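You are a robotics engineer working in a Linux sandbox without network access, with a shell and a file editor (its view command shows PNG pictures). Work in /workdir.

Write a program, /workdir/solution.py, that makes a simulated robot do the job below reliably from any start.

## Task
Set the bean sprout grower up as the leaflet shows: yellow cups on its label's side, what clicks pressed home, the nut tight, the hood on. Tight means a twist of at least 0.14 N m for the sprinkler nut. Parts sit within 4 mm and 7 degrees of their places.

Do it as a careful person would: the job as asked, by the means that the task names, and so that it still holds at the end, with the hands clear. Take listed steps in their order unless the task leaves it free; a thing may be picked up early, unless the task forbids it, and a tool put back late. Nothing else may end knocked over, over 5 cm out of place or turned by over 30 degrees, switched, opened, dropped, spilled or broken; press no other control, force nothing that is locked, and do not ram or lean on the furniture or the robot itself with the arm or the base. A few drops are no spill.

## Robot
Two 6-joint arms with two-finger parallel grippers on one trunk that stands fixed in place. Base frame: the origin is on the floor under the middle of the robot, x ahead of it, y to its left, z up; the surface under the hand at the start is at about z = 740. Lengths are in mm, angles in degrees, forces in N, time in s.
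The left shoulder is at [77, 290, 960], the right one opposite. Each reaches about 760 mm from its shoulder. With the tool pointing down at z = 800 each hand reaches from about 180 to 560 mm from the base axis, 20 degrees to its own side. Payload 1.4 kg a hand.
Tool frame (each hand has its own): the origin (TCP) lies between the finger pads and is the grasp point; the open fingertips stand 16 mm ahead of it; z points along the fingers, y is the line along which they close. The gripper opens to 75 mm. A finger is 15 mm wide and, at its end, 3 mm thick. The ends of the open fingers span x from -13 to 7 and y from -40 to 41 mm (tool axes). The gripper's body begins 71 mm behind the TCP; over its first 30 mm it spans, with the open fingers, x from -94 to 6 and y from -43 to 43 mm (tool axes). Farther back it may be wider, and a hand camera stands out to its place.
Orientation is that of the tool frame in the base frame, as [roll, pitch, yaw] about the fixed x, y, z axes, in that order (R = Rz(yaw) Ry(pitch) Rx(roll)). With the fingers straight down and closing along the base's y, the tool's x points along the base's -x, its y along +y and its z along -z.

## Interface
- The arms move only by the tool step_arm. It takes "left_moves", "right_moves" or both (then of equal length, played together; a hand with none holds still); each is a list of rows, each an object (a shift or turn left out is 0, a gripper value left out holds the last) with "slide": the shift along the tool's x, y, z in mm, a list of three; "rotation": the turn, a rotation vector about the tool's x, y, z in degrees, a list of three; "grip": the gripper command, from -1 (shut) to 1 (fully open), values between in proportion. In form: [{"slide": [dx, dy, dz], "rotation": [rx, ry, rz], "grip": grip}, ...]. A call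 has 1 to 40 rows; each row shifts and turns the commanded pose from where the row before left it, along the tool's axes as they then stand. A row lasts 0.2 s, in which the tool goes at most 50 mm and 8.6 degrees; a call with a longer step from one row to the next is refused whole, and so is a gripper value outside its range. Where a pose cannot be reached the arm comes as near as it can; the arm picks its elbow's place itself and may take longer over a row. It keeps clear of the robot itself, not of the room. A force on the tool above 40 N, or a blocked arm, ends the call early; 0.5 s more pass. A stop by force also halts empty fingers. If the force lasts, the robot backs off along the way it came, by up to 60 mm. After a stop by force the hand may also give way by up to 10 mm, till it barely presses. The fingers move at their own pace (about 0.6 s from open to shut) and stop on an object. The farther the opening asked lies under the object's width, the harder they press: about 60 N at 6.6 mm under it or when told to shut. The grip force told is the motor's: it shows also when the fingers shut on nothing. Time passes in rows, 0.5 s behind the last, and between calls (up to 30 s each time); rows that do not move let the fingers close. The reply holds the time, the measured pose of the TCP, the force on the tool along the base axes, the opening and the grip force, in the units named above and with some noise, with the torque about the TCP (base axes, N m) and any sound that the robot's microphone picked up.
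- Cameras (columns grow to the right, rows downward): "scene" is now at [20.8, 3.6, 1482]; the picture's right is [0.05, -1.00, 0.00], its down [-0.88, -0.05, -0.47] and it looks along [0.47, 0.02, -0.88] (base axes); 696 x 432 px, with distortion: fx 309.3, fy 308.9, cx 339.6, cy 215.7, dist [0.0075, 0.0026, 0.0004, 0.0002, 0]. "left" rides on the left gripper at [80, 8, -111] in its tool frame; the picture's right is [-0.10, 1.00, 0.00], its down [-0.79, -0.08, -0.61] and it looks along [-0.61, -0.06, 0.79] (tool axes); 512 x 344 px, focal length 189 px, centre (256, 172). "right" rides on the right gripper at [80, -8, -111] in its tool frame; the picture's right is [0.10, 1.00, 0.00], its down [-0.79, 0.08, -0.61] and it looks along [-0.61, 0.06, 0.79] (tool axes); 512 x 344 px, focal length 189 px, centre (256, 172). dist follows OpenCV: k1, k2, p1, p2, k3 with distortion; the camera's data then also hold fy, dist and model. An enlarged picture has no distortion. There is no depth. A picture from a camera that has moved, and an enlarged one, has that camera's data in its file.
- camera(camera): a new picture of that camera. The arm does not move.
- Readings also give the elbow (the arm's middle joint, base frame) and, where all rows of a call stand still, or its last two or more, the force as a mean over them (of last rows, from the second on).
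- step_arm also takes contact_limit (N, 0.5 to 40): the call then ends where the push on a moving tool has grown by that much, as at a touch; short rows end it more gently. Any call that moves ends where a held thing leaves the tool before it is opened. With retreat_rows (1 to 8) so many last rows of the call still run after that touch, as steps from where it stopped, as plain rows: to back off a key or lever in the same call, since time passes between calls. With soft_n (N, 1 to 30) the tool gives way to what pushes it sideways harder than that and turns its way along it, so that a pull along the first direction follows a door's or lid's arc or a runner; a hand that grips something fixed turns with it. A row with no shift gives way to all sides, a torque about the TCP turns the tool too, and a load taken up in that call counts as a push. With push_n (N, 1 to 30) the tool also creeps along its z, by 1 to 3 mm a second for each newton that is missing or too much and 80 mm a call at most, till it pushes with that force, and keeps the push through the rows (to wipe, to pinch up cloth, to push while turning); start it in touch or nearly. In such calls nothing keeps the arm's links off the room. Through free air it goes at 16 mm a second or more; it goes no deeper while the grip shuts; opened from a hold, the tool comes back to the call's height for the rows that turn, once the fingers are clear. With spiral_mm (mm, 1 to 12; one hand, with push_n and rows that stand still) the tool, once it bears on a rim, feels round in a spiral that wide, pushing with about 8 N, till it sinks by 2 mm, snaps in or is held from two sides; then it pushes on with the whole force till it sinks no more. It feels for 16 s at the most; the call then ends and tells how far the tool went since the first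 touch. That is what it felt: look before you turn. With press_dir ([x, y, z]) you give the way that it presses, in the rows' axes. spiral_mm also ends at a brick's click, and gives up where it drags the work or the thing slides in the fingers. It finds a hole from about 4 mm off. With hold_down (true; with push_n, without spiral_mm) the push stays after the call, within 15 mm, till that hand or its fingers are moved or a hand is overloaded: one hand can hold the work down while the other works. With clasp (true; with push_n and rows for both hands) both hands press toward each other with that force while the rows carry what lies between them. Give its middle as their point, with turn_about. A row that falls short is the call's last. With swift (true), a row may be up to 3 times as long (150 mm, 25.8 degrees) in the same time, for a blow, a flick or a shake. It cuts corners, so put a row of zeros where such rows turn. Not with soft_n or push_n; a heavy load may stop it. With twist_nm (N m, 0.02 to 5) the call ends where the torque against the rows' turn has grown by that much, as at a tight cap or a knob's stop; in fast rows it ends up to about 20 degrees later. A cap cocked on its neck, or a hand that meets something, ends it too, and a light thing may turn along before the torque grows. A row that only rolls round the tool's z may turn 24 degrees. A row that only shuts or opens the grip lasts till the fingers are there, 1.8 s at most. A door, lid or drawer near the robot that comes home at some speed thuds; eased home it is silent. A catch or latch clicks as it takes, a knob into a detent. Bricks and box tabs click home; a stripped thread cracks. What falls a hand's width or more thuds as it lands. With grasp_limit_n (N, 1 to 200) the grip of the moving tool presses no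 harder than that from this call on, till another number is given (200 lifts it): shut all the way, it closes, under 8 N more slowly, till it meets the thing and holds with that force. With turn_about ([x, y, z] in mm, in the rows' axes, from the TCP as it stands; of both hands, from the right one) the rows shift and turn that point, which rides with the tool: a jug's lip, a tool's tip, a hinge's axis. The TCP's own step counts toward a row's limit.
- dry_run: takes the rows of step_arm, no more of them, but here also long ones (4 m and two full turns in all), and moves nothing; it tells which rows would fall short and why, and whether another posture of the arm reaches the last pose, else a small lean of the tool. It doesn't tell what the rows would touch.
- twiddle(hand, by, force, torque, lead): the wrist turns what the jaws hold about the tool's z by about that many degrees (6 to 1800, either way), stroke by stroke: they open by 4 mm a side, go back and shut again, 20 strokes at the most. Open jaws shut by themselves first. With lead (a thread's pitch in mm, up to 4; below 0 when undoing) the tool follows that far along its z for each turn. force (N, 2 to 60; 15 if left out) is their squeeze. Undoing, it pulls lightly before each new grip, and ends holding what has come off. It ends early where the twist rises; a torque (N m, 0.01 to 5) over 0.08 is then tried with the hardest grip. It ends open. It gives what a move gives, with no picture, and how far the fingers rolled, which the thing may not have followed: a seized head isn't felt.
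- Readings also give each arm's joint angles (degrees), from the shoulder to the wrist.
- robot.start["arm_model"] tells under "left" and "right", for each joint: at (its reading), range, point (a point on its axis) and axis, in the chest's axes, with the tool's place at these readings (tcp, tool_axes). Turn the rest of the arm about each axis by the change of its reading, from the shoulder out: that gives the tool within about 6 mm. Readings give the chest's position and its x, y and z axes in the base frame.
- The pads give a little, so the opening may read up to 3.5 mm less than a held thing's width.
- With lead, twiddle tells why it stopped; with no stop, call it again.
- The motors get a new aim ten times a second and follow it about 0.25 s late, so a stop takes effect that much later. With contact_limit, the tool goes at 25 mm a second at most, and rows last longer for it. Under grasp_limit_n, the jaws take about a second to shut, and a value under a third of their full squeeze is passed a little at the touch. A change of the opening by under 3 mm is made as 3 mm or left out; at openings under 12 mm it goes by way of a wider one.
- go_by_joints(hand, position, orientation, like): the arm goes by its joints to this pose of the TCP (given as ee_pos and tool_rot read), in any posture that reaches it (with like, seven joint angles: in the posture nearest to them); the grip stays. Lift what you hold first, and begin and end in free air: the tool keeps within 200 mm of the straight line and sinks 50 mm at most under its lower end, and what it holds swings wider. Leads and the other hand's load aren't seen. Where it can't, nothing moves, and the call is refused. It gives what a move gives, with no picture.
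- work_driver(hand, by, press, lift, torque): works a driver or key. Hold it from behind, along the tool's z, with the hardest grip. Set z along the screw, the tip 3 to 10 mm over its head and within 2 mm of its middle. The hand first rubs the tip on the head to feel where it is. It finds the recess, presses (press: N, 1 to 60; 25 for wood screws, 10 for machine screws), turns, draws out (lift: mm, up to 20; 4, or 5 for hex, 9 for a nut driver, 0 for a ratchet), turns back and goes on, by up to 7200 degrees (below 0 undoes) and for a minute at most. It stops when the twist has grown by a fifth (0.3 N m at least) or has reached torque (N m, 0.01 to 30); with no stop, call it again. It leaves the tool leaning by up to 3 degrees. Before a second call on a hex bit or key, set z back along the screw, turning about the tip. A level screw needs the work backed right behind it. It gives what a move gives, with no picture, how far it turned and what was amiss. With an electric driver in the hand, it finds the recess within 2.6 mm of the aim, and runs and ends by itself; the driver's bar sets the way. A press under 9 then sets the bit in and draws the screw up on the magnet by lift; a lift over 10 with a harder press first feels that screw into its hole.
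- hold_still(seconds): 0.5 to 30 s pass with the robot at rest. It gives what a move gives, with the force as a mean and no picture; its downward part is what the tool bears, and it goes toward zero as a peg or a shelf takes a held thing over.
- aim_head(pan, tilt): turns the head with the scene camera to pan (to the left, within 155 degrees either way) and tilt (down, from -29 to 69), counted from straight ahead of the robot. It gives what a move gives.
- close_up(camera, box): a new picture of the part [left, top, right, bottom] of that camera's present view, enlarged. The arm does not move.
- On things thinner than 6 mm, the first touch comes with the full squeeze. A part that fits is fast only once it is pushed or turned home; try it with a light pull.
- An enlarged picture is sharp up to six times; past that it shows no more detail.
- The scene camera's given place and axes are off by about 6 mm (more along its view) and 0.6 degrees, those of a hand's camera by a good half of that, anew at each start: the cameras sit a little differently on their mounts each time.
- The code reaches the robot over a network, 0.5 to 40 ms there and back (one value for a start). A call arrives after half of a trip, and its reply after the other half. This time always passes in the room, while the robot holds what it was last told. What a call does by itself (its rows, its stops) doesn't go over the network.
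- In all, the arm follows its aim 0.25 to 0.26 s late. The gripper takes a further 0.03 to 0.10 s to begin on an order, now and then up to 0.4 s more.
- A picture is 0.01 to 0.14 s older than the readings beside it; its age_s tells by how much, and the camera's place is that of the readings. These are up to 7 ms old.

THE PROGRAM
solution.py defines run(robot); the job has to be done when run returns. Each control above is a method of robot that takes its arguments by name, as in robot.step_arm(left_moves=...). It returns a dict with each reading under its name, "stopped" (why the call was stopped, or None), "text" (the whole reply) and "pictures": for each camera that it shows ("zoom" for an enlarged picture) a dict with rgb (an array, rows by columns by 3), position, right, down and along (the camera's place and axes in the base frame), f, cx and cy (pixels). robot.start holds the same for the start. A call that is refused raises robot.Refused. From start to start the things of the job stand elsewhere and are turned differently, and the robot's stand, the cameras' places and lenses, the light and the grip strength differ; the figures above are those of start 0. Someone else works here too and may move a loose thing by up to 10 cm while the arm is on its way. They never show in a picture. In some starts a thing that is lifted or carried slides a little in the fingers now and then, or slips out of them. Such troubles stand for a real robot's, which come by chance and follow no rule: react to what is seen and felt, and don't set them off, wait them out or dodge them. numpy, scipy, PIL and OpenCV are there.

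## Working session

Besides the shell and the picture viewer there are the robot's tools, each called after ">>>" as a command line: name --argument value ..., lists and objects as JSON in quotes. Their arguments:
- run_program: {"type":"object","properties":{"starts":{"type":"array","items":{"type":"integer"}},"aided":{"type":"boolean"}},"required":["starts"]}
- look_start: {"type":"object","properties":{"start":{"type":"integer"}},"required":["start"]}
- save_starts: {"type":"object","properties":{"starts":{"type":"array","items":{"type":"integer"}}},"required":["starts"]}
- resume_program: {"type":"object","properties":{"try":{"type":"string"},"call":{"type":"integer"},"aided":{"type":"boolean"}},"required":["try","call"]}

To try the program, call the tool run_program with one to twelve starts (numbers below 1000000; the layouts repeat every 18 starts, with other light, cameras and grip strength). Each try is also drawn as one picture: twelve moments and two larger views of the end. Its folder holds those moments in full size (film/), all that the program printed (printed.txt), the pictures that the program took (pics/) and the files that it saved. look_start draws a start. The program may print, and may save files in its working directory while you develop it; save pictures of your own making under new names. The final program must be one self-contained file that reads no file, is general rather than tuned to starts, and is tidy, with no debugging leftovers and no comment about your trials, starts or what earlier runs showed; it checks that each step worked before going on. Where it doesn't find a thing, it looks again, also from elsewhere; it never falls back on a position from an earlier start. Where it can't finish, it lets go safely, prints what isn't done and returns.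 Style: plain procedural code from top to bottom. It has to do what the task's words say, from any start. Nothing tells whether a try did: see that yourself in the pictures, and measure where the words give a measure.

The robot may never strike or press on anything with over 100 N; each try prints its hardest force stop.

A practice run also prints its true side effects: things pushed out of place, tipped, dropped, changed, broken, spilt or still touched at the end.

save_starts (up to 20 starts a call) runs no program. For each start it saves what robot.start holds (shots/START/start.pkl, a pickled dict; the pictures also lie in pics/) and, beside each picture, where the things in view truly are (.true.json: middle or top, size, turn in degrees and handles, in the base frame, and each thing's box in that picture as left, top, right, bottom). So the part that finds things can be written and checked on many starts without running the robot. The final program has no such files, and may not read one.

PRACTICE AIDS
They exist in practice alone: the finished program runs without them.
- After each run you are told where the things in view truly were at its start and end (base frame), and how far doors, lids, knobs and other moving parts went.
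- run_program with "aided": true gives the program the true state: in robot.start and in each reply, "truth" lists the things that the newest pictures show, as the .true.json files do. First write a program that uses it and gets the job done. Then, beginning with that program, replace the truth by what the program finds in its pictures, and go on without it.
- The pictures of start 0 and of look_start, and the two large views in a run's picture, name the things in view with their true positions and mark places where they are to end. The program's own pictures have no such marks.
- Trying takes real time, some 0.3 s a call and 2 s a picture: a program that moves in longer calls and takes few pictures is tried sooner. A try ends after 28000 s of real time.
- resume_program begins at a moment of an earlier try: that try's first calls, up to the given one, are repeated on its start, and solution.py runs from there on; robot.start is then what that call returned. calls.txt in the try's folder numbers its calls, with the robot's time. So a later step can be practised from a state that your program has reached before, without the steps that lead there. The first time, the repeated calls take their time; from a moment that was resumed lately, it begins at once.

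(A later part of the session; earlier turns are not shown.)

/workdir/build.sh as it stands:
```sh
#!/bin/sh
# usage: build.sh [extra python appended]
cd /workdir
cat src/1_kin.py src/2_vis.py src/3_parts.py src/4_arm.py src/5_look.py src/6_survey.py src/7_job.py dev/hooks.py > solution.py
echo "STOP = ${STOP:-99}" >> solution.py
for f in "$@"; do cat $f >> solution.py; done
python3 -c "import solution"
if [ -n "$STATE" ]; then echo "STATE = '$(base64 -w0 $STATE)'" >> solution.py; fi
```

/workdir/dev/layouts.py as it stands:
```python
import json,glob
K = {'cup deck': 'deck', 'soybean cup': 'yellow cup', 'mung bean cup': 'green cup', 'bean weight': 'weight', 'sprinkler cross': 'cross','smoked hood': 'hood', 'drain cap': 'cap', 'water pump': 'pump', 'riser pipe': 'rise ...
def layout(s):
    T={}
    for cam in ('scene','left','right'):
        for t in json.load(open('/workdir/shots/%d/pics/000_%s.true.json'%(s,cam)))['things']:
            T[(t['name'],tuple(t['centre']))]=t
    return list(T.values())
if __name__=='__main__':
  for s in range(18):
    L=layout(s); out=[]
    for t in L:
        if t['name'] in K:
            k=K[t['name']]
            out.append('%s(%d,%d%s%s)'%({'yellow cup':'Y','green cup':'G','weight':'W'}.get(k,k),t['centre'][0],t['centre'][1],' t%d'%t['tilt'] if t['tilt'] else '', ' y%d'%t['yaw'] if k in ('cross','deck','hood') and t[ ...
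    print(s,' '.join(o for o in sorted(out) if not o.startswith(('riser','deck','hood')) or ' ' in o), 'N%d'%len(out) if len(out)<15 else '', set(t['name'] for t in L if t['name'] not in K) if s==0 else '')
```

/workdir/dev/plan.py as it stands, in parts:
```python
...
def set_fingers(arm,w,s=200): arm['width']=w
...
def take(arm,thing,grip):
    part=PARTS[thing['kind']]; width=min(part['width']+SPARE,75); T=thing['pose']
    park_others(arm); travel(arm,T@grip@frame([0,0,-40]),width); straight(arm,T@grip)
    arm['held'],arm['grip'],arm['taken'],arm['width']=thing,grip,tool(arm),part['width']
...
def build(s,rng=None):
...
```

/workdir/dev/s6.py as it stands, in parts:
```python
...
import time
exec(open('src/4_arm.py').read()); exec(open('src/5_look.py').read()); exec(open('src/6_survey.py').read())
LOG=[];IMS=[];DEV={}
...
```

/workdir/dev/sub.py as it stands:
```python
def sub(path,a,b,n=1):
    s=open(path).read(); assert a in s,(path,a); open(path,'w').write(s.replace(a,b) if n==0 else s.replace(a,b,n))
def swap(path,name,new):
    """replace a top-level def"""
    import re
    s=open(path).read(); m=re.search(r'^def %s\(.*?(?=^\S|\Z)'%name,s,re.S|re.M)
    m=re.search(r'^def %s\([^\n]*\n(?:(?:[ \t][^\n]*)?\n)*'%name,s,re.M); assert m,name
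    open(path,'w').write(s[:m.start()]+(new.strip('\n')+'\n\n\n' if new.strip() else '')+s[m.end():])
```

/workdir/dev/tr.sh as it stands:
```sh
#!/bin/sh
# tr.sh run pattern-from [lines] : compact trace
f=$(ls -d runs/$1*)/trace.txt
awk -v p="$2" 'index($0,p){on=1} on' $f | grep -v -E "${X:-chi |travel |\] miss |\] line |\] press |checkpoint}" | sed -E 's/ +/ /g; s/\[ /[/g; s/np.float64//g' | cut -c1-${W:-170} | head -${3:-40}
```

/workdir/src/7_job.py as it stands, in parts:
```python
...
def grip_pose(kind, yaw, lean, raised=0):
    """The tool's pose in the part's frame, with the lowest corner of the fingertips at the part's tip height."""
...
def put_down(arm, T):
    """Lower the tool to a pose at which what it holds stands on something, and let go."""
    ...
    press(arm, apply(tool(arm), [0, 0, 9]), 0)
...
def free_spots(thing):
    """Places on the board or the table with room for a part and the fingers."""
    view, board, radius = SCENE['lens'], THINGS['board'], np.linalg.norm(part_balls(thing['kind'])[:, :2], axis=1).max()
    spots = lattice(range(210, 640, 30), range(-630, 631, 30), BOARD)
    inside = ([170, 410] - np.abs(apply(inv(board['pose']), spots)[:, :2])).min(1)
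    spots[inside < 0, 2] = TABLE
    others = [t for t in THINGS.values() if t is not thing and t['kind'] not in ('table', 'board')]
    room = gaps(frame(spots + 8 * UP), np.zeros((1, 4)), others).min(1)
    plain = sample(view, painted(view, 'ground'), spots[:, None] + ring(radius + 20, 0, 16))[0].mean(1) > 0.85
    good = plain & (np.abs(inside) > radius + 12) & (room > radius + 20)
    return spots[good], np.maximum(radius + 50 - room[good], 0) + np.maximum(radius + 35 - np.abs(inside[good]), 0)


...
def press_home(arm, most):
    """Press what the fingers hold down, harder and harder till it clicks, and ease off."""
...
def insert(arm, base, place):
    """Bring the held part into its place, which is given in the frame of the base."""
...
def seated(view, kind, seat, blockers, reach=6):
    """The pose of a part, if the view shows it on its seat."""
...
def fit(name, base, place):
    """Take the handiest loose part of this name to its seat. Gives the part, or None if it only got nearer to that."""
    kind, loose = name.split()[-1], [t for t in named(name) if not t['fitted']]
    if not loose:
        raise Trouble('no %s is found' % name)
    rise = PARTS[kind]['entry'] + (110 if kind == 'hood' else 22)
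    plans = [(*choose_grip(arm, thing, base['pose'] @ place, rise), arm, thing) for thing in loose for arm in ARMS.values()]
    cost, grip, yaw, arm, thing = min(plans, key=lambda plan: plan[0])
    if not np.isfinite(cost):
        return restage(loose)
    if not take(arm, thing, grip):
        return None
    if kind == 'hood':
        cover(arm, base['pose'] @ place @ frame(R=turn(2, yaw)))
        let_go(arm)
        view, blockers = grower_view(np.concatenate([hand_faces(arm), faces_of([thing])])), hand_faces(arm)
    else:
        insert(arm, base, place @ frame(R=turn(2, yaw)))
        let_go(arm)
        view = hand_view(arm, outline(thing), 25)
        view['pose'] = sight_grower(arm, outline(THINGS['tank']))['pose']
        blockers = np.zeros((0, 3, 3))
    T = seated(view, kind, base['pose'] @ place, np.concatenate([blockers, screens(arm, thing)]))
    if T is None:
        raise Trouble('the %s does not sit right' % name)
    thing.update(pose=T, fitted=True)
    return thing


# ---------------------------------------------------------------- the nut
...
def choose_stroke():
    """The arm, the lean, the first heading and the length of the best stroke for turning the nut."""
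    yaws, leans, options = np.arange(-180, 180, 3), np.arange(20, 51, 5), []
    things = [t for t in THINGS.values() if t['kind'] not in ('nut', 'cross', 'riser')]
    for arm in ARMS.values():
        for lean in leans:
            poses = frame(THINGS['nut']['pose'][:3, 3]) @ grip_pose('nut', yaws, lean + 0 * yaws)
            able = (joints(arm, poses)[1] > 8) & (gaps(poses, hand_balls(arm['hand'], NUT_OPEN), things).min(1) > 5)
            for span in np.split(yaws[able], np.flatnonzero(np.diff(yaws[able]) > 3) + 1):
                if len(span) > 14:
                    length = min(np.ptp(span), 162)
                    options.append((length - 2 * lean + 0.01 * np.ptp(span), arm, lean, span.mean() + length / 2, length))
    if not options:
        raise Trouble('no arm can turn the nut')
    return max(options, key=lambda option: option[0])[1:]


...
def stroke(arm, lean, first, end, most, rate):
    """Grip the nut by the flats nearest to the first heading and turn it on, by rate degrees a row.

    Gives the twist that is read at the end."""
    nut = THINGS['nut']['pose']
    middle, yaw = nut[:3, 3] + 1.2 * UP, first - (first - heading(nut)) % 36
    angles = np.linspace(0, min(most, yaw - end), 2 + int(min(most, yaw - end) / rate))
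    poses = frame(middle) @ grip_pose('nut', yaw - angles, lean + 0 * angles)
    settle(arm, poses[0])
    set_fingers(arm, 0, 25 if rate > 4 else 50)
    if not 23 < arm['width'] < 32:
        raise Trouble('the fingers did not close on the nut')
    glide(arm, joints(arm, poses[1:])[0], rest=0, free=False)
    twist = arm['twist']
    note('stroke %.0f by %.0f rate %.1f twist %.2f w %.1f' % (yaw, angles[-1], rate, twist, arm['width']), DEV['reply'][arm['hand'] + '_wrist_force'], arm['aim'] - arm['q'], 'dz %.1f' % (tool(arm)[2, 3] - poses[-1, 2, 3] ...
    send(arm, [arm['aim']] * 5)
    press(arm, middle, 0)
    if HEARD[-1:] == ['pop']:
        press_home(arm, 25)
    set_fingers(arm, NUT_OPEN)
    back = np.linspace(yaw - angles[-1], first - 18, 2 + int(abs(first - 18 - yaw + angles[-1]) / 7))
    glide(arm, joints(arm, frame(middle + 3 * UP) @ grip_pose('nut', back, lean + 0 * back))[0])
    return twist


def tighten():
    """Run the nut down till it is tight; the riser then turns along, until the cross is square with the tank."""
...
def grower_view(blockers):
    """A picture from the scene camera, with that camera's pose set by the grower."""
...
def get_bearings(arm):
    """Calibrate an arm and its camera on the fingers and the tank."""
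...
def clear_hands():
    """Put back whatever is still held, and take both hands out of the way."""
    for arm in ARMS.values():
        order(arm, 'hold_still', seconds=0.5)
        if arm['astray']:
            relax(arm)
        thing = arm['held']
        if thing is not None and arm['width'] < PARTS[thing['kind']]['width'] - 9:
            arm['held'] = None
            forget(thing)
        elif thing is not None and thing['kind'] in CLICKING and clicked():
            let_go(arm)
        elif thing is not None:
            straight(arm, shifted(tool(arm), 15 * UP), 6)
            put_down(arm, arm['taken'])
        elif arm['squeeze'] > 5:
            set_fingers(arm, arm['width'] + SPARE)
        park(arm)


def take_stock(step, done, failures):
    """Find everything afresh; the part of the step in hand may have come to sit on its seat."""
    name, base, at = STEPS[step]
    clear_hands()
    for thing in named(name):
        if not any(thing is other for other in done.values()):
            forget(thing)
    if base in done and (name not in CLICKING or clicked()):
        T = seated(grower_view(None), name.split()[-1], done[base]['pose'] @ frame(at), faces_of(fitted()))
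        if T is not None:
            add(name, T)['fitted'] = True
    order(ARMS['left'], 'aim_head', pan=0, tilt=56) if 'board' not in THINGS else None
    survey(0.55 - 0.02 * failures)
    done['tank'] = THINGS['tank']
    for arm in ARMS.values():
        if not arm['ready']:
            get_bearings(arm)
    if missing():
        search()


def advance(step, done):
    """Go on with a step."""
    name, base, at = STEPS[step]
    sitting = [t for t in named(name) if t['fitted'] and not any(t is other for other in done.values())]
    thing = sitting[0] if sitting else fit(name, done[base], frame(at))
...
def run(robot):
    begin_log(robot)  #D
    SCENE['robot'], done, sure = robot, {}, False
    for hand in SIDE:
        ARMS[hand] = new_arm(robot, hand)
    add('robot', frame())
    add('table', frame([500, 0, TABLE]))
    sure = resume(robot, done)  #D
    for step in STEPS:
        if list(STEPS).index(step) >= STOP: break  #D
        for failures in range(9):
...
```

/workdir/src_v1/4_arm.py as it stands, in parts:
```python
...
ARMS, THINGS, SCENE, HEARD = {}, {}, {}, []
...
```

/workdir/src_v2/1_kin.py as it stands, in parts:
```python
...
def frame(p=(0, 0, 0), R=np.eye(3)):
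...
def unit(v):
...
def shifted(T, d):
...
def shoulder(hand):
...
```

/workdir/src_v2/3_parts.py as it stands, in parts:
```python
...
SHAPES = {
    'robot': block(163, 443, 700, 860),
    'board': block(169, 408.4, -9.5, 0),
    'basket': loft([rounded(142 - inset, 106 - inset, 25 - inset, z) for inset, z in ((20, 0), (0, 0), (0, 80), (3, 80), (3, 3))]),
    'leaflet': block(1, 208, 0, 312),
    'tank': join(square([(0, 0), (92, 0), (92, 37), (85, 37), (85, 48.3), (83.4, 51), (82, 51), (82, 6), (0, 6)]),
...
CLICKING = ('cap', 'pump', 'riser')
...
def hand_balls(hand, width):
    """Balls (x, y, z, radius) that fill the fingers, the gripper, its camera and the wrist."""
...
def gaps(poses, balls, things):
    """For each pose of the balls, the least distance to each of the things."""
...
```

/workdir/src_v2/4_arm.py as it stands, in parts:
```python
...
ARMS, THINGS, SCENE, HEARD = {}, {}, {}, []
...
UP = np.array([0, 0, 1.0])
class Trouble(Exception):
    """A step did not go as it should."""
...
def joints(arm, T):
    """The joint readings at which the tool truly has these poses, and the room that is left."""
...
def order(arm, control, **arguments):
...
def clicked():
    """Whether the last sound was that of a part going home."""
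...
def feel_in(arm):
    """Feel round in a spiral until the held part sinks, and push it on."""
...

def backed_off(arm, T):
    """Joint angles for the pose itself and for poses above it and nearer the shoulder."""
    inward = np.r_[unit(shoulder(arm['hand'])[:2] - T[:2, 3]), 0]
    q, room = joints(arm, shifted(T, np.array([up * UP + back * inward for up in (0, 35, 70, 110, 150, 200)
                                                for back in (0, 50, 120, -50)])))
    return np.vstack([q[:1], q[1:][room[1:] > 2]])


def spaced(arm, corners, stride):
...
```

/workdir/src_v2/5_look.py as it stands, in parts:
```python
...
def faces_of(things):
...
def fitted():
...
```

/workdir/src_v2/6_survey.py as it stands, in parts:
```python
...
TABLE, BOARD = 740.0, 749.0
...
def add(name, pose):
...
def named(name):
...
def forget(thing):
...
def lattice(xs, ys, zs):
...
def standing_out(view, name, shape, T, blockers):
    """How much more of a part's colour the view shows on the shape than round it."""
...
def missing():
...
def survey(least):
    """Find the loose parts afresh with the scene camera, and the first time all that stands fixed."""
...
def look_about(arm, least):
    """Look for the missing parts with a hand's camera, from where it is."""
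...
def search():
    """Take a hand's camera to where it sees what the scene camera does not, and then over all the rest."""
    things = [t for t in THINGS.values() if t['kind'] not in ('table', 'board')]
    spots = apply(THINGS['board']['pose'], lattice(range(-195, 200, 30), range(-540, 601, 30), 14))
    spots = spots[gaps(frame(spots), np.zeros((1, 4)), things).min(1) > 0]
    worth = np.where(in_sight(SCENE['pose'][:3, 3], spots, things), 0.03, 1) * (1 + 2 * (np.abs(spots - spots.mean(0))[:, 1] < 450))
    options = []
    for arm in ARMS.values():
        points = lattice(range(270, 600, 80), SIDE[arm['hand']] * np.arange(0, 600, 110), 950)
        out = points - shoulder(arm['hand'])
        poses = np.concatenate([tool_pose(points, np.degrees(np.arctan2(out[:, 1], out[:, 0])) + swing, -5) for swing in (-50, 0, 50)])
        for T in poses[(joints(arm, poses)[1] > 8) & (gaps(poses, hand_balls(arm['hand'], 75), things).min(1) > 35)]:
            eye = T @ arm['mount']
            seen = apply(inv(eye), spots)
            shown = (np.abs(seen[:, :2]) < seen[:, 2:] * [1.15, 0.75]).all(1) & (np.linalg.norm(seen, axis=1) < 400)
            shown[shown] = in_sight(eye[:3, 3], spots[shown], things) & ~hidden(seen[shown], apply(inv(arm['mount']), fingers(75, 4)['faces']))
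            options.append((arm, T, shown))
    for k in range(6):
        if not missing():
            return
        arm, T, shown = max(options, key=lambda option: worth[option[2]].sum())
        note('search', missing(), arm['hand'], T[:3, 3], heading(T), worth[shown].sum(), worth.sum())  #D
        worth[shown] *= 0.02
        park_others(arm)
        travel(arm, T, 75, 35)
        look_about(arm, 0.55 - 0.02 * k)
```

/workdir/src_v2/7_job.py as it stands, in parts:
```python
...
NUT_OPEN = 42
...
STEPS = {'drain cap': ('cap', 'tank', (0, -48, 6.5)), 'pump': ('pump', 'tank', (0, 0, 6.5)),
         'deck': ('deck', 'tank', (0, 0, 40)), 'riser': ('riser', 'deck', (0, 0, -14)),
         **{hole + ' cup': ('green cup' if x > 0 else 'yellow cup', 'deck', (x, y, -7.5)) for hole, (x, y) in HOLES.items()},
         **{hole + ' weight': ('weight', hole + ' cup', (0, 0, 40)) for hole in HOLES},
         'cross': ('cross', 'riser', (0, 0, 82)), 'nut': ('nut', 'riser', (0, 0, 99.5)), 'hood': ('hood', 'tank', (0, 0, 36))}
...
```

```bash
cd /workdir && cat > /tmp/t1.py <<'E'
import sys; sys.argv=['x']; __name__='x'
exec(open('/workdir/dev/plan.py').read())
for s in (6,10,15,16,7,0):
    build(s); t=THINGS['tank']['pose']
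    for step,(name,base,at) in STEPS.items():
        if step=='hood': break
        th=[x for x in named(name) if not x['fitted']][0]; 
        if step=='drain cap': done={'tank':THINGS['tank']}
        th.update(pose=done[base]['pose']@frame(at),fitted=True); done[step]=th
    yaws=np.arange(-180,180,3); things=[t for t in THINGS.values() if t['kind'] not in ('nut','cross','riser')]
    for arm in ARMS.values():
        out=[]
        for lean in range(20,61,5):
            poses=frame(THINGS['nut']['pose'][:3,3])@grip_pose('nut',yaws,lean+0*yaws); q,room=joints(arm,poses)
            ok=(room>8)&(gaps(poses,hand_balls(arm['hand'],NUT_OPEN),things).min(1)>5)
            out.append('%d:%d/%d/%d'%(lean,3*ok.sum(),3*(ok&(q[:,2]>40)).sum(),3*(ok&(q[:,2]>48)).sum()))
        print(s,t[:2,3],arm['hand'],*out)
E
python3 /tmp/t1.py; python3 dev/plan.py v 0 5 2>&1 | grep -E "cup|lack"
```

```text
6 [580.   0.] left 20:0/0/0 25:0/0/0 30:0/0/0 35:57/33/0 40:87/75/57 45:99/93/81 50:111/105/99 55:117/111/105 60:123/117/111
6 [580.   0.] right 20:0/0/0 25:0/0/0 30:0/0/0 35:57/33/0 40:87/75/57 45:99/93/81 50:111/105/99 55:117/111/105 60:78/75/72
10 [530.   0.] left 20:0/0/0 25:63/21/0 30:99/84/63 35:117/105/93 40:126/117/108 45:132/126/117 50:135/129/123 55:141/135/129 60:141/138/135
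10 [530.   0.] right 20:0/0/0 25:63/21/0 30:99/84/63 35:117/105/93 40:126/117/108 45:132/126/117 50:135/129/123 55:141/135/129 60:84/84/81
15 [530. -50.] left 20:0/0/0 25:0/0/0 30:39/0/0 35:81/66/45 40:99/90/78 45:111/105/96 50:120/114/108 55:126/120/114 60:129/126/120
15 [530. -50.] right 20:84/42/0 25:120/102/78 30:132/120/108 35:141/132/120 40:144/138/132 45:150/144/135 50:150/144/138 55:150/147/141 60:93/93/90
16 [530.  50.] left 20:84/42/0 25:120/102/78 30:132/120/108 35:141/132/120 40:144/138/132 45:150/144/135 50:150/144/138 55:150/147/141 60:150/147/144
16 [530.  50.] right 20:0/0/0 25:0/0/0 30:39/0/0 35:81/66/48 40:99/90/78 45:111/105/96 50:120/114/108 55:126/120/114 60:75/72/69
7 [480. -50.] left 20:0/0/0 25:90/69/30 30:114/102/84 35:126/117/105 40:135/126/117 45:138/132/126 50:141/138/132 55:144/141/135 60:147/141/138
7 [480. -50.] right 20:168/168/153 25:168/168/162 30:168/168/162 35:168/168/165 40:165/165/165 45:165/165/165 50:162/162/162 55:162/162/162 60:96/96/96
0 [480.   0.] left 20:129/108/75 25:144/132/114 30:150/141/129 35:153/147/138 40:153/153/141 45:153/153/147 50:156/153/147 55:153/153/150 60:153/153/150
0 [480.   0.] right 20:132/108/75 25:144/132/114 30:150/141/129 35:153/147/138 40:153/153/144 45:156/153/147 50:156/153/147 55:153/153/150 60:87/87/87
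     grip left green cup lean 30 yaw 0 25 cost 77 43 31
     grip right green cup lean 25 yaw 120 35 cost 51 26 26
     grip left green cup lean 20 yaw 70 10 cost 52 25 27
     grip right green cup lean 30 yaw 185 35 cost 71 43 25
     travel right [516.9  37.8 864.2] len 443 lack 17.5
0 far left cup TROUBLE no free way for the right arm; FAILED far left cup
     grip left green cup lean 30 yaw 10 25 cost 79 45 31
     grip right green cup lean 25 yaw 120 35 cost 52 26 26
     grip left green cup lean 20 yaw 190 10 cost 53 25 27
     grip right green cup lean -35 yaw 0 0 cost inf inf inf
     travel right [516.9  37.8 864.2] len 452 lack 15.6
     grip left green cup lean 25 yaw 195 325 cost 52 26 26
     grip right green cup lean -35 yaw 0 0 cost inf inf inf
     travel left [516.9 -37.8 864.2] len 651 lack 18.8
5 far right cup TROUBLE no free way for the left arm; FAILED far right cup
```

```bash
cd /workdir && python3 - <<'E'
import sys; sys.path.insert(0,'dev')
from sub import *
A='src/4_arm.py'; J='src/7_job.py'
swap(A,'backed_off','''
def backed_off(arm, T):
    """Joint angles for the pose itself, for poses above it and nearer the shoulder, and with the shoulder raised."""
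    inward = np.r_[unit(shoulder(arm['hand'])[:2] - T[:2, 3]), 0]
    q, room = joints(arm, shifted(T, np.array([up * UP + back * inward for up in (0, 35, 70, 110, 150, 200)
                                                for back in (0, 50, 120, -50)])))
    return np.vstack([q[:1], q[1:][room[1:] > 2], q[0] - np.outer([6, 11, 17], np.eye(6)[1])])
''')
sub(J,"""            able = (joints(arm, poses)[1] > 8) & (gaps(poses, hand_balls(arm['hand'], NUT_OPEN), things).min(1) > 5)
""","""            q, room = joints(arm, poses)
            able = (room > 8) & (q[:, 2] > 42) & (gaps(poses, hand_balls(arm['hand'], NUT_OPEN), things).min(1) > 5)
""")
sub(J,"spots = lattice(range(210, 640, 30), range(-630, 631, 30), BOARD)","spots = lattice(range(240, 640, 30), range(-600, 601, 30), BOARD)")
E
(time python3 dev/plan.py 0 1 2 3 4 5 6 7 8 > /tmp/p1.txt 2>&1 & python3 dev/plan.py 9 10 11 12 13 14 15 16 17 > /tmp/p2.txt 2>&1; wait; cat /tmp/p1.txt /tmp/p2.txt)
```

```text
0 stroke left lean 30 len 138 q3min 42
1 stroke left lean 20 len 162 q3min 54
2 RESTAGE cap->[ 387. -478.] t0; RESTAGE weight->[275. 541.] t0; stroke left lean 20 len 162 q3min 69
3 RESTAGE cap->[ 240. -573.] t0; RESTAGE weight->[ 270. -545.] t0; stroke left lean 20 len 162 q3min 54
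4 stroke left lean 20 len 162 q3min 80
5 stroke left lean 30 len 138 q3min 42
6 stroke left lean 50 len 102 q3min 42
7 stroke right lean 20 len 162 q3min 46
8 stroke left lean 20 len 162 q3min 54
9 RESTAGE cap->[ 240. -600.] t90; RESTAGE cap->[ 297. -599.] t0; stroke right lean 20 len 162 q3min 79
10 stroke left lean 40 len 114 q3min 43
11 stroke left lean 40 len 114 q3min 43
12 stroke right lean 20 len 162 q3min 46
13 stroke left lean 20 len 162 q3min 54
14 stroke right lean 20 len 162 q3min 46
15 RESTAGE cap->[ 240. -540.] t100; RESTAGE cap->[ 243. -541.] t0; stroke right lean 30 len 117 q3min 44
16 stroke left lean 30 len 117 q3min 42
17 stroke left lean 30 len 117 q3min 42
real	3m50.366s
user	3m40.405s
sys	0m6.777s
```

```bash
cd /workdir && python3 - <<'E'
import sys; sys.path.insert(0,'dev')
from sub import *
A='src/4_arm.py'; J='src/7_job.py'; S='src/6_survey.py'
sub(J,"""    if HEARD[-1:] == ['pop']:
        press_home(arm, 25)
    set_fingers(arm, NUT_OPEN)
""","""    if HEARD[-1:] == ['pop']:
        press_home(arm, 25)
    if HEARD[-1:] == ['pop']:
        feel_in(arm)
        press_home(arm, 25)
    set_fingers(arm, NUT_OPEN)
    if HEARD[-1:] == ['pop']:
        raise Trouble('the riser has come out of the pump')
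""")
sub(J,"""    if not take(arm, thing, grip):
        return None
    if kind == 'hood':
""","""    if not take(arm, thing, grip):
        return None
    SCENE['may be seated'] = True
    if kind == 'hood':
""")
sub(J,"""            put_down(arm, arm['taken'])
""","""            put_down(arm, arm['taken'])
            SCENE['may be seated'] = False
""")
swap(J,'take_stock','''
def take_stock(step, done, failures):
    """Find everything afresh; the part of the step in hand may have come to sit on its seat."""
    name, base, at = STEPS[step]
    kind = name.split()[-1]
    clear_hands()
    for thing in named(name):
        if not thing['fitted']:
            forget(thing)
    if SCENE.get('may be seated') and (kind not in CLICKING or clicked()):
        view, blockers = dict(grower_view(None), grey=SCENE['lens']['grey']), faces_of(fitted())
        T = seated(view, kind, done[base]['pose'] @ frame(at), blockers)
        if T is not None and (kind == 'hood' or standing_out(view, name, SHAPES[kind], T, blockers) > 0.15):
            add(name, T)['fitted'] = True
    SCENE['may be seated'] = False
    if 'board' not in THINGS:
        order(ARMS['left'], 'aim_head', pan=0, tilt=56)
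    survey(0.52 - 0.01 * failures)
    done['tank'] = THINGS['tank']
    for arm in ARMS.values():
        if not arm['ready']:
            get_bearings(arm)
    if missing():
        search()
''')
sub(J,"""    thing.update(pose=T, fitted=True)
    return thing
""","""    thing.update(pose=T, fitted=True)
    SCENE['may be seated'] = False
    return thing
""")
sub(S,"look_about(arm, 0.55 - 0.02 * k)","look_about(arm, 0.52 - 0.01 * k)")
E
./build.sh && (nohup sh -c 'python3 dev/plan.py p1; python3 dev/plan.py p2' > /tmp/p3.txt 2>&1 &)
```

```text
(no output)
```

```bash
cd /workdir && python3 - <<'E'
import sys; sys.path.insert(0,'dev')
from sub import *
J='src/7_job.py'
sub(J,"""        if not thing['fitted']:
            forget(thing)
    if SCENE.get""","""        if not any(thing is other for other in done.values()):
            SCENE['may be seated'] |= thing['fitted']
            forget(thing)
    if SCENE.get""")
sub(J,"SCENE.get('may be seated') and","SCENE['may be seated'] and")
sub(J,"SCENE['robot'], done, sure = robot, {}, False","SCENE['robot'], SCENE['may be seated'], done, sure = robot, False, {}, False")
E
./build.sh; wc -l solution.py
```

```text
1883 solution.py
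```

>>> run_program --starts '[0,2,4,6,9,16]'

```text
start 0: the program ran to its end; ended at 1235 s after 754 calls; force stops 0; side effects: none; picture: runs/037_start0/film.png
truly, at the start (base frame, mm): cup deck middle [451.0, 197.0, 764.0], turned -90.0 degrees; soybean cup middle [287.0, 322.0, 776.0], turned -100.0 degrees; bean weight middle [305.0, 155.0, 764.0], turned -90.0 degrees; soybean cup middle [329.0, -155.0, 776.0], turned 39.0 degrees; bean weight middle [243.0, 77.0, 763.0], turned -180.0 degrees; mung bean cup middle [306.0, -241.0, 776.0], turned -90.0 degrees; bean weight middle [255.0, 2.0, 764.0], turned 113.0 degrees; mung bean cup middle [305.0, 240.0, 776.0], turned -90.0 degrees; bean weight middle [305.0, -76.0, 764.0], turned -90.0 degrees; sprinkler cross middle [305.0, -355.0, 762.0], turned -90.0 degrees; smoked hood middle [480.0, -222.0, 813.0], turned -90.0 degrees; drain cap middle [515.0, -393.0, 759.0], turned -2.0 degrees; water pump middle [505.0, 402.0, 764.0], turned 162.0 degrees; riser pipe middle [450.0, 362.0, 802.0], turned -90.0 degrees; sprinkler nut middle [450.0, -389.0, 756.0], turned 2.0 degrees; grey sprouter board middle [420.0, 0.0, 754.0], turned -90.0 degrees
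truly, at the end (base frame, mm): cup deck middle [480.0, 1.0, 804.0], turned -90.0 degrees; soybean cup middle [440.0, 42.0, 809.0], turned -151.0 degrees; bean weight middle [519.0, 42.0, 837.0], turned -74.0 degrees; soybean cup middle [440.0, -40.0, 809.0], turned 45.0 degrees; bean weight middle [441.0, -40.0, 837.0], turned 54.0 degrees; mung bean cup middle [520.0, -39.0, 809.0], turned -117.0 degrees; bean weight middle [441.0, 43.0, 837.0], turned 78.0 degrees; mung bean cup middle [519.0, 41.0, 809.0], turned -62.0 degrees; bean weight middle [521.0, -39.0, 837.0], turned -102.0 degrees; sprinkler cross middle [480.0, 1.0, 862.0], turned -89.0 degrees; smoked hood middle [479.0, 1.0, 849.0], turned -90.0 degrees; drain cap middle [480.0, -48.0, 765.0], turned -17.0 degrees; water pump middle [480.0, 0.0, 770.0], turned 90.0 degrees; riser pipe middle [480.0, 0.0, 829.0], turned 113.0 degrees; sprinkler nut middle [480.0, 0.0, 874.0], turned 165.0 degrees

start 2: the program ran to its end; ended at 730 s after 498 calls; force stops 0; side effects: none; picture: runs/037_start2/film.png
truly, at the start (base frame, mm): cup deck middle [430.0, 275.0, 764.0], turned -90.0 degrees; soybean cup middle [248.0, 512.0, 767.0], turned 109.0 degrees; bean weight middle [190.0, 109.0, 762.0], turned -10.0 degrees; soybean cup middle [290.0, -107.0, 776.0], turned -90.0 degrees; bean weight middle [207.0, -115.0, 764.0], turned 30.0 degrees; mung bean cup middle [255.0, -200.0, 776.0], turned -90.0 degrees; bean weight middle [206.0, 38.0, 764.0], turned -160.0 degrees; mung bean cup middle [255.0, 238.0, 776.0], turned 104.0 degrees; bean weight middle [255.0, -26.0, 764.0], turned -90.0 degrees; sprinkler cross middle [255.0, -305.0, 762.0], turned -90.0 degrees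; smoked hood middle [430.0, -172.0, 813.0], turned -90.0 degrees; drain cap middle [378.0, -436.0, 751.0], turned 41.0 degrees; water pump middle [276.0, 320.0, 764.0], turned -8.0 degrees; riser pipe middle [400.0, 412.0, 802.0], turned -90.0 degrees; sprinkler nut middle [447.0, -303.0, 756.0], turned 75.0 degrees; grey sprouter board middle [370.0, 50.0, 754.0], turned -90.0 degrees
truly, at the end (base frame, mm): cup deck middle [430.0, 49.0, 804.0], turned -91.0 degrees; soybean cup middle [390.0, 89.0, 809.0], turned 19.0 degrees; bean weight middle [189.0, 109.0, 761.0], turned -10.0 degrees; soybean cup middle [390.0, 8.0, 809.0], turned 172.0 degrees; bean weight middle [391.0, 89.0, 837.0], turned 4.0 degrees; mung bean cup middle [469.0, 88.0, 809.0], turned -106.0 degrees; bean weight middle [469.0, 6.0, 837.0], turned -120.0 degrees; mung bean cup middle [469.0, 7.0, 809.0], turned 120.0 degrees; bean weight middle [470.0, 88.0, 837.0], turned -119.0 degrees; sprinkler cross middle [255.0, -305.0, 762.0], turned -90.0 degrees; smoked hood middle [430.0, -172.0, 813.0], turned -90.0 degrees; water pump middle [430.0, 50.0, 770.0], turned -90.0 degrees; riser pipe middle [430.0, 50.0, 829.0], turned -143.0 degrees; sprinkler nut middle [447.0, -303.0, 756.0], turned 75.0 degrees; blue shorts middle [570.0, 591.0, 777.0], its own corners (two of the hem, then the upper outer ends) [[559.0, 546.0, 745.0], [689.0, 555.0, 745.0], [688.0, 659.0, 750.0], [540.0, 685.0, 746.0]], the middle of its top edge [645.0, 612.0, 745.0], 18% lying open
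deck: the deck does not sit right
near right weight: no hand can take the weight
near right weight: no hand can take the weight
near right weight: no hand can take the weight
near right weight: no hand can take the weight
near right weight: no hand can take the weight
near right weight: no hand can take the weight
near right weight: no hand can take the weight
near right weight: no hand can take the weight
near right weight: no hand can take the weight
Not done: near right weight, cross, nut, hood

start 4: the program ran to its end; ended at 563 s after 389 calls; force stops 0; side effects: none; picture: runs/037_start4/film.png
truly, at the start (base frame, mm): cup deck middle [430.0, 325.0, 764.0], turned -90.0 degrees; soybean cup middle [268.0, 502.0, 776.0], turned -43.0 degrees; bean weight middle [201.0, 245.0, 764.0], turned -75.0 degrees; soybean cup middle [255.0, -60.0, 776.0], turned -90.0 degrees; bean weight middle [227.0, 176.0, 764.0], turned -111.0 degrees; mung bean cup middle [290.0, -145.0, 776.0], turned 174.0 degrees; bean weight middle [255.0, 101.0, 764.0], turned -90.0 degrees; mung bean cup middle [255.0, 340.0, 776.0], turned -90.0 degrees; bean weight middle [288.0, 25.0, 764.0], turned -4.0 degrees; sprinkler cross middle [255.0, -255.0, 762.0], turned -90.0 degrees; smoked hood middle [430.0, -122.0, 813.0], turned -90.0 degrees; drain cap middle [441.0, -296.0, 759.0], turned 102.0 degrees; water pump middle [575.0, 385.0, 755.0], turned 75.0 degrees; riser pipe middle [400.0, 462.0, 802.0], turned -90.0 degrees; sprinkler nut middle [509.0, -304.0, 756.0], turned 88.0 degrees; grey sprouter board middle [370.0, 100.0, 754.0], turned -90.0 degrees
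truly, at the end (base frame, mm): cup deck middle [429.0, 99.0, 804.0], turned -90.0 degrees; soybean cup middle [389.0, 140.0, 809.0], turned -108.0 degrees; bean weight middle [201.0, 245.0, 764.0], turned -75.0 degrees; soybean cup middle [388.0, 58.0, 809.0], turned -105.0 degrees; bean weight middle [227.0, 176.0, 764.0], turned -111.0 degrees; mung bean cup middle [470.0, 60.0, 809.0], turned -58.0 degrees; bean weight middle [230.0, 120.0, 764.0], turned -91.0 degrees; mung bean cup middle [468.0, 139.0, 809.0], turned -89.0 degrees; bean weight middle [288.0, 25.0, 764.0], turned -4.0 degrees; sprinkler cross middle [255.0, -255.0, 762.0], turned -90.0 degrees; smoked hood middle [430.0, -122.0, 813.0], turned -90.0 degrees; drain cap middle [430.0, 52.0, 765.0], turned 68.0 degrees; riser pipe middle [430.0, 100.0, 829.0], turned -150.0 degrees; sprinkler nut middle [509.0, -304.0, 756.0], turned 88.0 degrees; grey sprouter board middle [370.0, 100.0, 754.0], turned -90.0 degrees; sprouter tank middle [430.0, 100.0, 774.0], turned -90.0 degrees
far left weight: the left arm fell short
far left weight: the left arm fell short
far left weight: the left arm fell short
far left weight: go_by_joints was refused: it found no way there; nothing moved
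far left weight: go_by_joints was refused: it found no way there; nothing moved
far left weight: go_by_joints was refused: it found no way there; nothing moved
far left weight: go_by_joints was refused: it found no way there; nothing moved
far left weight: go_by_joints was refused: it found no way there; nothing moved
far left weight: go_by_joints was refused: it found no way there; nothing moved
Not done: far left weight, far right weight, near left weight, near right weight, cross, nut, hood
Clearing the hands: go_by_joints was refused: it found no way there; nothing moved
Clearing the hands: go_by_joints was refused: it found no way there; nothing moved
Clearing the hands: go_by_joints was refused: it found no way there; nothing moved

start 6: the program ran to its end; ended at 130 s after 86 calls; force stops 0; side effects: sprout pump is still touched; picture: runs/037_start6/film.png
truly, at the start (base frame, mm): cup deck middle [552.0, 195.0, 764.0], turned -95.0 degrees; soybean cup middle [432.0, 363.0, 776.0], turned 115.0 degrees; bean weight middle [375.0, 152.0, 764.0], turned 31.0 degrees; soybean cup middle [405.0, -160.0, 776.0], turned -90.0 degrees; bean weight middle [379.0, 74.0, 764.0], turned -141.0 degrees; mung bean cup middle [405.0, -250.0, 776.0], turned -90.0 degrees; bean weight middle [405.0, 1.0, 764.0], turned -90.0 degrees; mung bean cup middle [405.0, 240.0, 776.0], turned -90.0 degrees; bean weight middle [404.0, -90.0, 764.0], turned -168.0 degrees; sprinkler cross middle [405.0, -355.0, 762.0], turned -90.0 degrees; smoked hood middle [580.0, -222.0, 813.0], turned -90.0 degrees; drain cap middle [662.0, -402.0, 759.0], turned -57.0 degrees; water pump middle [661.0, 387.0, 764.0], turned -128.0 degrees; riser pipe middle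 [550.0, 362.0, 802.0], turned -90.0 degrees; sprinkler nut middle [561.0, -405.0, 756.0], turned -29.0 degrees
truly, at the end (base frame, mm): cup deck middle [552.0, 195.0, 764.0], turned -95.0 degrees; soybean cup middle [432.0, 363.0, 776.0], turned 115.0 degrees; bean weight middle [375.0, 152.0, 764.0], turned 31.0 degrees; soybean cup middle [405.0, -160.0, 776.0], turned -90.0 degrees; bean weight middle [379.0, 74.0, 764.0], turned -141.0 degrees; mung bean cup middle [405.0, -250.0, 776.0], turned -90.0 degrees; bean weight middle [405.0, 1.0, 764.0], turned -90.0 degrees; mung bean cup middle [405.0, 240.0, 776.0], turned -90.0 degrees; bean weight middle [404.0, -90.0, 764.0], turned -168.0 degrees; sprinkler cross middle [405.0, -355.0, 762.0], turned -90.0 degrees; smoked hood middle [580.0, -222.0, 813.0], turned -90.0 degrees; drain cap middle [580.0, -48.0, 765.0], turned -62.0 degrees; water pump middle [657.0, 393.0, 764.0], turned -131.0 degrees; riser pipe middle [550.0, 362.0, 802.0], turned -90.0 degrees; sprinkler nut middle [561.0, -405.0, 756.0], turned -29.0 degrees; blue shorts middle [720.0, 541.0, 777.0], its own corners (two of the hem, then the upper outer ends) [[709.0, 496.0, 745.0], [839.0, 505.0, 745.0], [838.0, 609.0, 750.0], [690.0, 635.0, 746.0]], the middle of its top edge [795.0, 562.0, 745.0], 18% lying open
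pump: out of the left arm's reach
pump: out of the left arm's reach
pump: out of the left arm's reach
pump: out of the left arm's reach
pump: out of the left arm's reach
pump: out of the left arm's reach
pump: out of the left arm's reach
pump: out of the left arm's reach
pump: out of the left arm's reach
Not done: pump, deck, riser, far left cup, far right cup, near left cup, near right cup, far left weight, far right weight, near left weight, near right weight, cross, nut, hood
Clearing the hands: out of the left arm's reach
Clearing the hands: out of the left arm's reach
Clearing the hands: out of the left arm's reach

start 9: the program ran to its end; ended at 2549 s after 1352 calls; force stops 0; side effects: none; picture: runs/037_start9/film.png
truly, at the start (base frame, mm): cup deck middle [430.0, 125.0, 764.0], turned -90.0 degrees; soybean cup middle [304.0, 370.0, 767.0], turned -95.0 degrees; bean weight middle [306.0, 67.0, 764.0], turned 12.0 degrees; soybean cup middle [255.0, -260.0, 776.0], turned -90.0 degrees; bean weight middle [288.0, -15.0, 764.0], turned -141.0 degrees; mung bean cup middle [255.0, -350.0, 776.0], turned -90.0 degrees; bean weight middle [255.0, -99.0, 764.0], turned -90.0 degrees; mung bean cup middle [255.0, 140.0, 776.0], turned -90.0 degrees; bean weight middle [255.0, -176.0, 764.0], turned -90.0 degrees; sprinkler cross middle [255.0, -455.0, 762.0], turned -90.0 degrees; smoked hood middle [430.0, -322.0, 813.0], turned -90.0 degrees; drain cap middle [454.0, -535.0, 751.0], turned -13.0 degrees; water pump middle [467.0, 272.0, 764.0], turned 46.0 degrees; riser pipe middle [400.0, 262.0, 802.0], turned -90.0 degrees; sprinkler nut middle [386.0, -521.0, 750.0], turned 130.0 degrees; grey sprouter board middle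 [370.0, -100.0, 754.0], turned -90.0 degrees
truly, at the end (base frame, mm): cup deck middle [432.0, -97.0, 804.0], turned -90.0 degrees; soybean cup middle [392.0, -58.0, 809.0], turned 180.0 degrees; bean weight middle [470.0, -56.0, 837.0], turned 19.0 degrees; soybean cup middle [393.0, -138.0, 809.0], turned -113.0 degrees; bean weight middle [394.0, -139.0, 837.0], turned -178.0 degrees; mung bean cup middle [471.0, -57.0, 809.0], turned -67.0 degrees; bean weight middle [472.0, -139.0, 837.0], turned -132.0 degrees; mung bean cup middle [471.0, -138.0, 809.0], turned 139.0 degrees; bean weight middle [394.0, -58.0, 837.0], turned -105.0 degrees; sprinkler cross middle [432.0, -99.0, 862.0], turned 180.0 degrees; smoked hood middle [431.0, -98.0, 849.0], turned -90.0 degrees; water pump middle [432.0, -98.0, 770.0], turned -1.0 degrees; riser pipe middle [431.0, -98.0, 829.0], turned 39.0 degrees; sprinkler nut middle [431.0, -98.0, 874.0], turned -167.0 degrees; blue shorts middle [570.0, 441.0, 777.0], its own corners (two of the hem, then the upper outer ends) [[559.0, 396.0, 745.0], [689.0, 405.0, 745.0], [688.0, 509.0, 750.0], [539.0, 535.0, 746.0]], the middle of its top edge [645.0, 462.0, 745.0], 18% lying open; washing basket middle [590.0, 448.0, 780.0], turned 0.0 degrees
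drain cap: the cap is not where it was
pump: the left arm was stopped: stopped in row 4 (left hand): the held thing left the tool; the commanded pose is now the measured one
nut: the nut does not go in
nut: the nut does not go in
nut: the nut does not go in
nut: the nut does not go in
nut: the nut does not go in
nut: the nut does not go in

start 16: the program ran to its end; ended at 545 s after 358 calls; force stops 0; side effects: none; picture: runs/037_start16/film.png
truly, at the start (base frame, mm): cup deck middle [530.0, 275.0, 764.0], turned -90.0 degrees; soybean cup middle [428.0, 451.0, 776.0], turned 107.0 degrees; bean weight middle [292.0, 229.0, 762.0], turned 5.0 degrees; soybean cup middle [375.0, -108.0, 776.0], turned -118.0 degrees; bean weight middle [329.0, 147.0, 764.0], turned 135.0 degrees; mung bean cup middle [355.0, -200.0, 776.0], turned -90.0 degrees; bean weight middle [395.0, 60.0, 764.0], turned 100.0 degrees; mung bean cup middle [396.0, 346.0, 776.0], turned -118.0 degrees; bean weight middle [355.0, -26.0, 764.0], turned -90.0 degrees; sprinkler cross middle [355.0, -305.0, 762.0], turned -90.0 degrees; smoked hood middle [530.0, -172.0, 813.0], turned -90.0 degrees; drain cap middle [571.0, -322.0, 759.0], turned -36.0 degrees; water pump middle [745.0, 306.0, 755.0], turned -147.0 degrees; riser pipe middle [500.0, 412.0, 802.0], turned -90.0 degrees; sprinkler nut middle [524.0, -345.0, 756.0], turned -99.0 degrees; grey sprouter board middle [470.0, 50.0, 754.0], turned -90.0 degrees
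truly, at the end (base frame, mm): cup deck middle [530.0, 275.0, 764.0], turned -90.0 degrees; soybean cup middle [428.0, 451.0, 776.0], turned 107.0 degrees; bean weight middle [292.0, 229.0, 762.0], turned 5.0 degrees; soybean cup middle [375.0, -108.0, 776.0], turned -118.0 degrees; bean weight middle [329.0, 147.0, 764.0], turned 135.0 degrees; mung bean cup middle [355.0, -200.0, 776.0], turned -90.0 degrees; bean weight middle [395.0, 60.0, 764.0], turned 100.0 degrees; mung bean cup middle [396.0, 346.0, 776.0], turned -118.0 degrees; bean weight middle [355.0, -26.0, 764.0], turned -90.0 degrees; sprinkler cross middle [355.0, -305.0, 762.0], turned -90.0 degrees; smoked hood middle [530.0, -172.0, 813.0], turned -90.0 degrees; drain cap middle [530.0, 2.0, 765.0], turned -59.0 degrees; water pump middle [753.0, 300.0, 755.0], turned -151.0 degrees; riser pipe middle [500.0, 412.0, 802.0], turned -90.0 degrees; sprinkler nut middle [434.0, -304.0, 756.0], turned -94.0 degrees
drain cap: out of the right arm's reach
pump: out of the left arm's reach
pump: out of the left arm's reach
pump: out of the left arm's reach
pump: out of the left arm's reach
pump: the pump is not seen in the fingers
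pump: the pump is not seen in the fingers
pump: out of the left arm's reach
pump: out of the left arm's reach
pump: the left arm fell short
Not done: pump, deck, riser, far left cup, far right cup, near left cup, near right cup, far left weight, far right weight, near left weight, near right weight, cross, nut, hood
```

```bash
cd /workdir; cat /tmp/p3.txt | grep -v -E "^[0-9]+ stroke"; X="chi |checkpoint" dev/tr.sh 037_start6 "===== pump" 40
```

```text
2 RESTAGE cap->[ 387. -478.] t0; RESTAGE weight->[270. 545.] t0; stroke left lean 20 len 162 q3min 67
3 RESTAGE cap->[ 240. -573.] t0; RESTAGE weight->[ 301. -515.] t0; stroke right lean 20 len 162 q3min 56
9 RESTAGE cap->[ 240. -600.] t90; RESTAGE cap->[ 297. -599.] t0; stroke right lean 20 len 162 q3min 79
15 RESTAGE cap->[ 240. -570.] t110; RESTAGE cap->[ 240. -600.] t100; RESTAGE cap->[ 240. -600.] t100; RESTAGE cap->[ 240. -600.] t100; FAILED drain cap
2 RESTAGE cap->[ 387. -478.] t0; RESTAGE weight->[270. 545.] t0; stroke left lean 20 len 162 q3min 71
3 RESTAGE cap->[ 303. -510.] t0; RESTAGE weight->[ 305. -510.] t0; stroke left lean 20 len 162 q3min 54
9 RESTAGE cap->[ 330. -570.] t90; RESTAGE cap->[ 447. -481.] t0; stroke right lean 20 len 162 q3min 78
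15 RESTAGE cap->[ 240. -540.] t100; RESTAGE cap->[ 243. -541.] t0; stroke right lean 35 len 129 q3min 45
[65 96s] ===== pump
[65 96s] grip left pump lean 40 yaw 355 355 cost 229 110 107
[65 96s] grip right pump lean -35 yaw 0 0 cost inf inf inf
[65 96s] travel right [230. -480. 1020.] len 641 lack 0.0
[66 103s] travel left [638.83 367.04 815.56] len 475 lack 0.1
[68 108s] v039 sight 0.72 [3.88 -7.33 1.03] [0.72 0.06 0.36] [4.12 5.26 3.18 1.14 1.1 2.06]
[69 112s] miss [2.33 0.33 1.32]
[70 112s] v040 near 0.45 [0.76 0.44 -3.24] [1.24 -0.73 -6.92]
[71 114s] miss [-3.23 -2.92 -2.71]
[72 115s] miss [-5.79 -6.26 0.25]
[73 116s] miss [-3.62 -0.55 -3.46]
[74 117s] miss [-3.46 -0.66 -2.92]
[75 118s] width 23.6
[75 118s] TROUBLE out of the left arm's reach
[75 118s] ===== pump
[76 119s] TROUBLE out of the left arm's reach
[76 119s] ===== pump
[77 120s] TROUBLE out of the left arm's reach
[77 120s] ===== pump
[78 121s] TROUBLE out of the left arm's reach
[78 121s] ===== pump
[79 122s] TROUBLE out of the left arm's reach
[79 122s] ===== pump
[80 123s] TROUBLE out of the left arm's reach
[80 123s] ===== pump
[81 124s] TROUBLE out of the left arm's reach
[81 124s] ===== pump
[82 126s] TROUBLE out of the left arm's reach
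[82 126s] ===== pump
[83 126s] TROUBLE out of the left arm's reach
```

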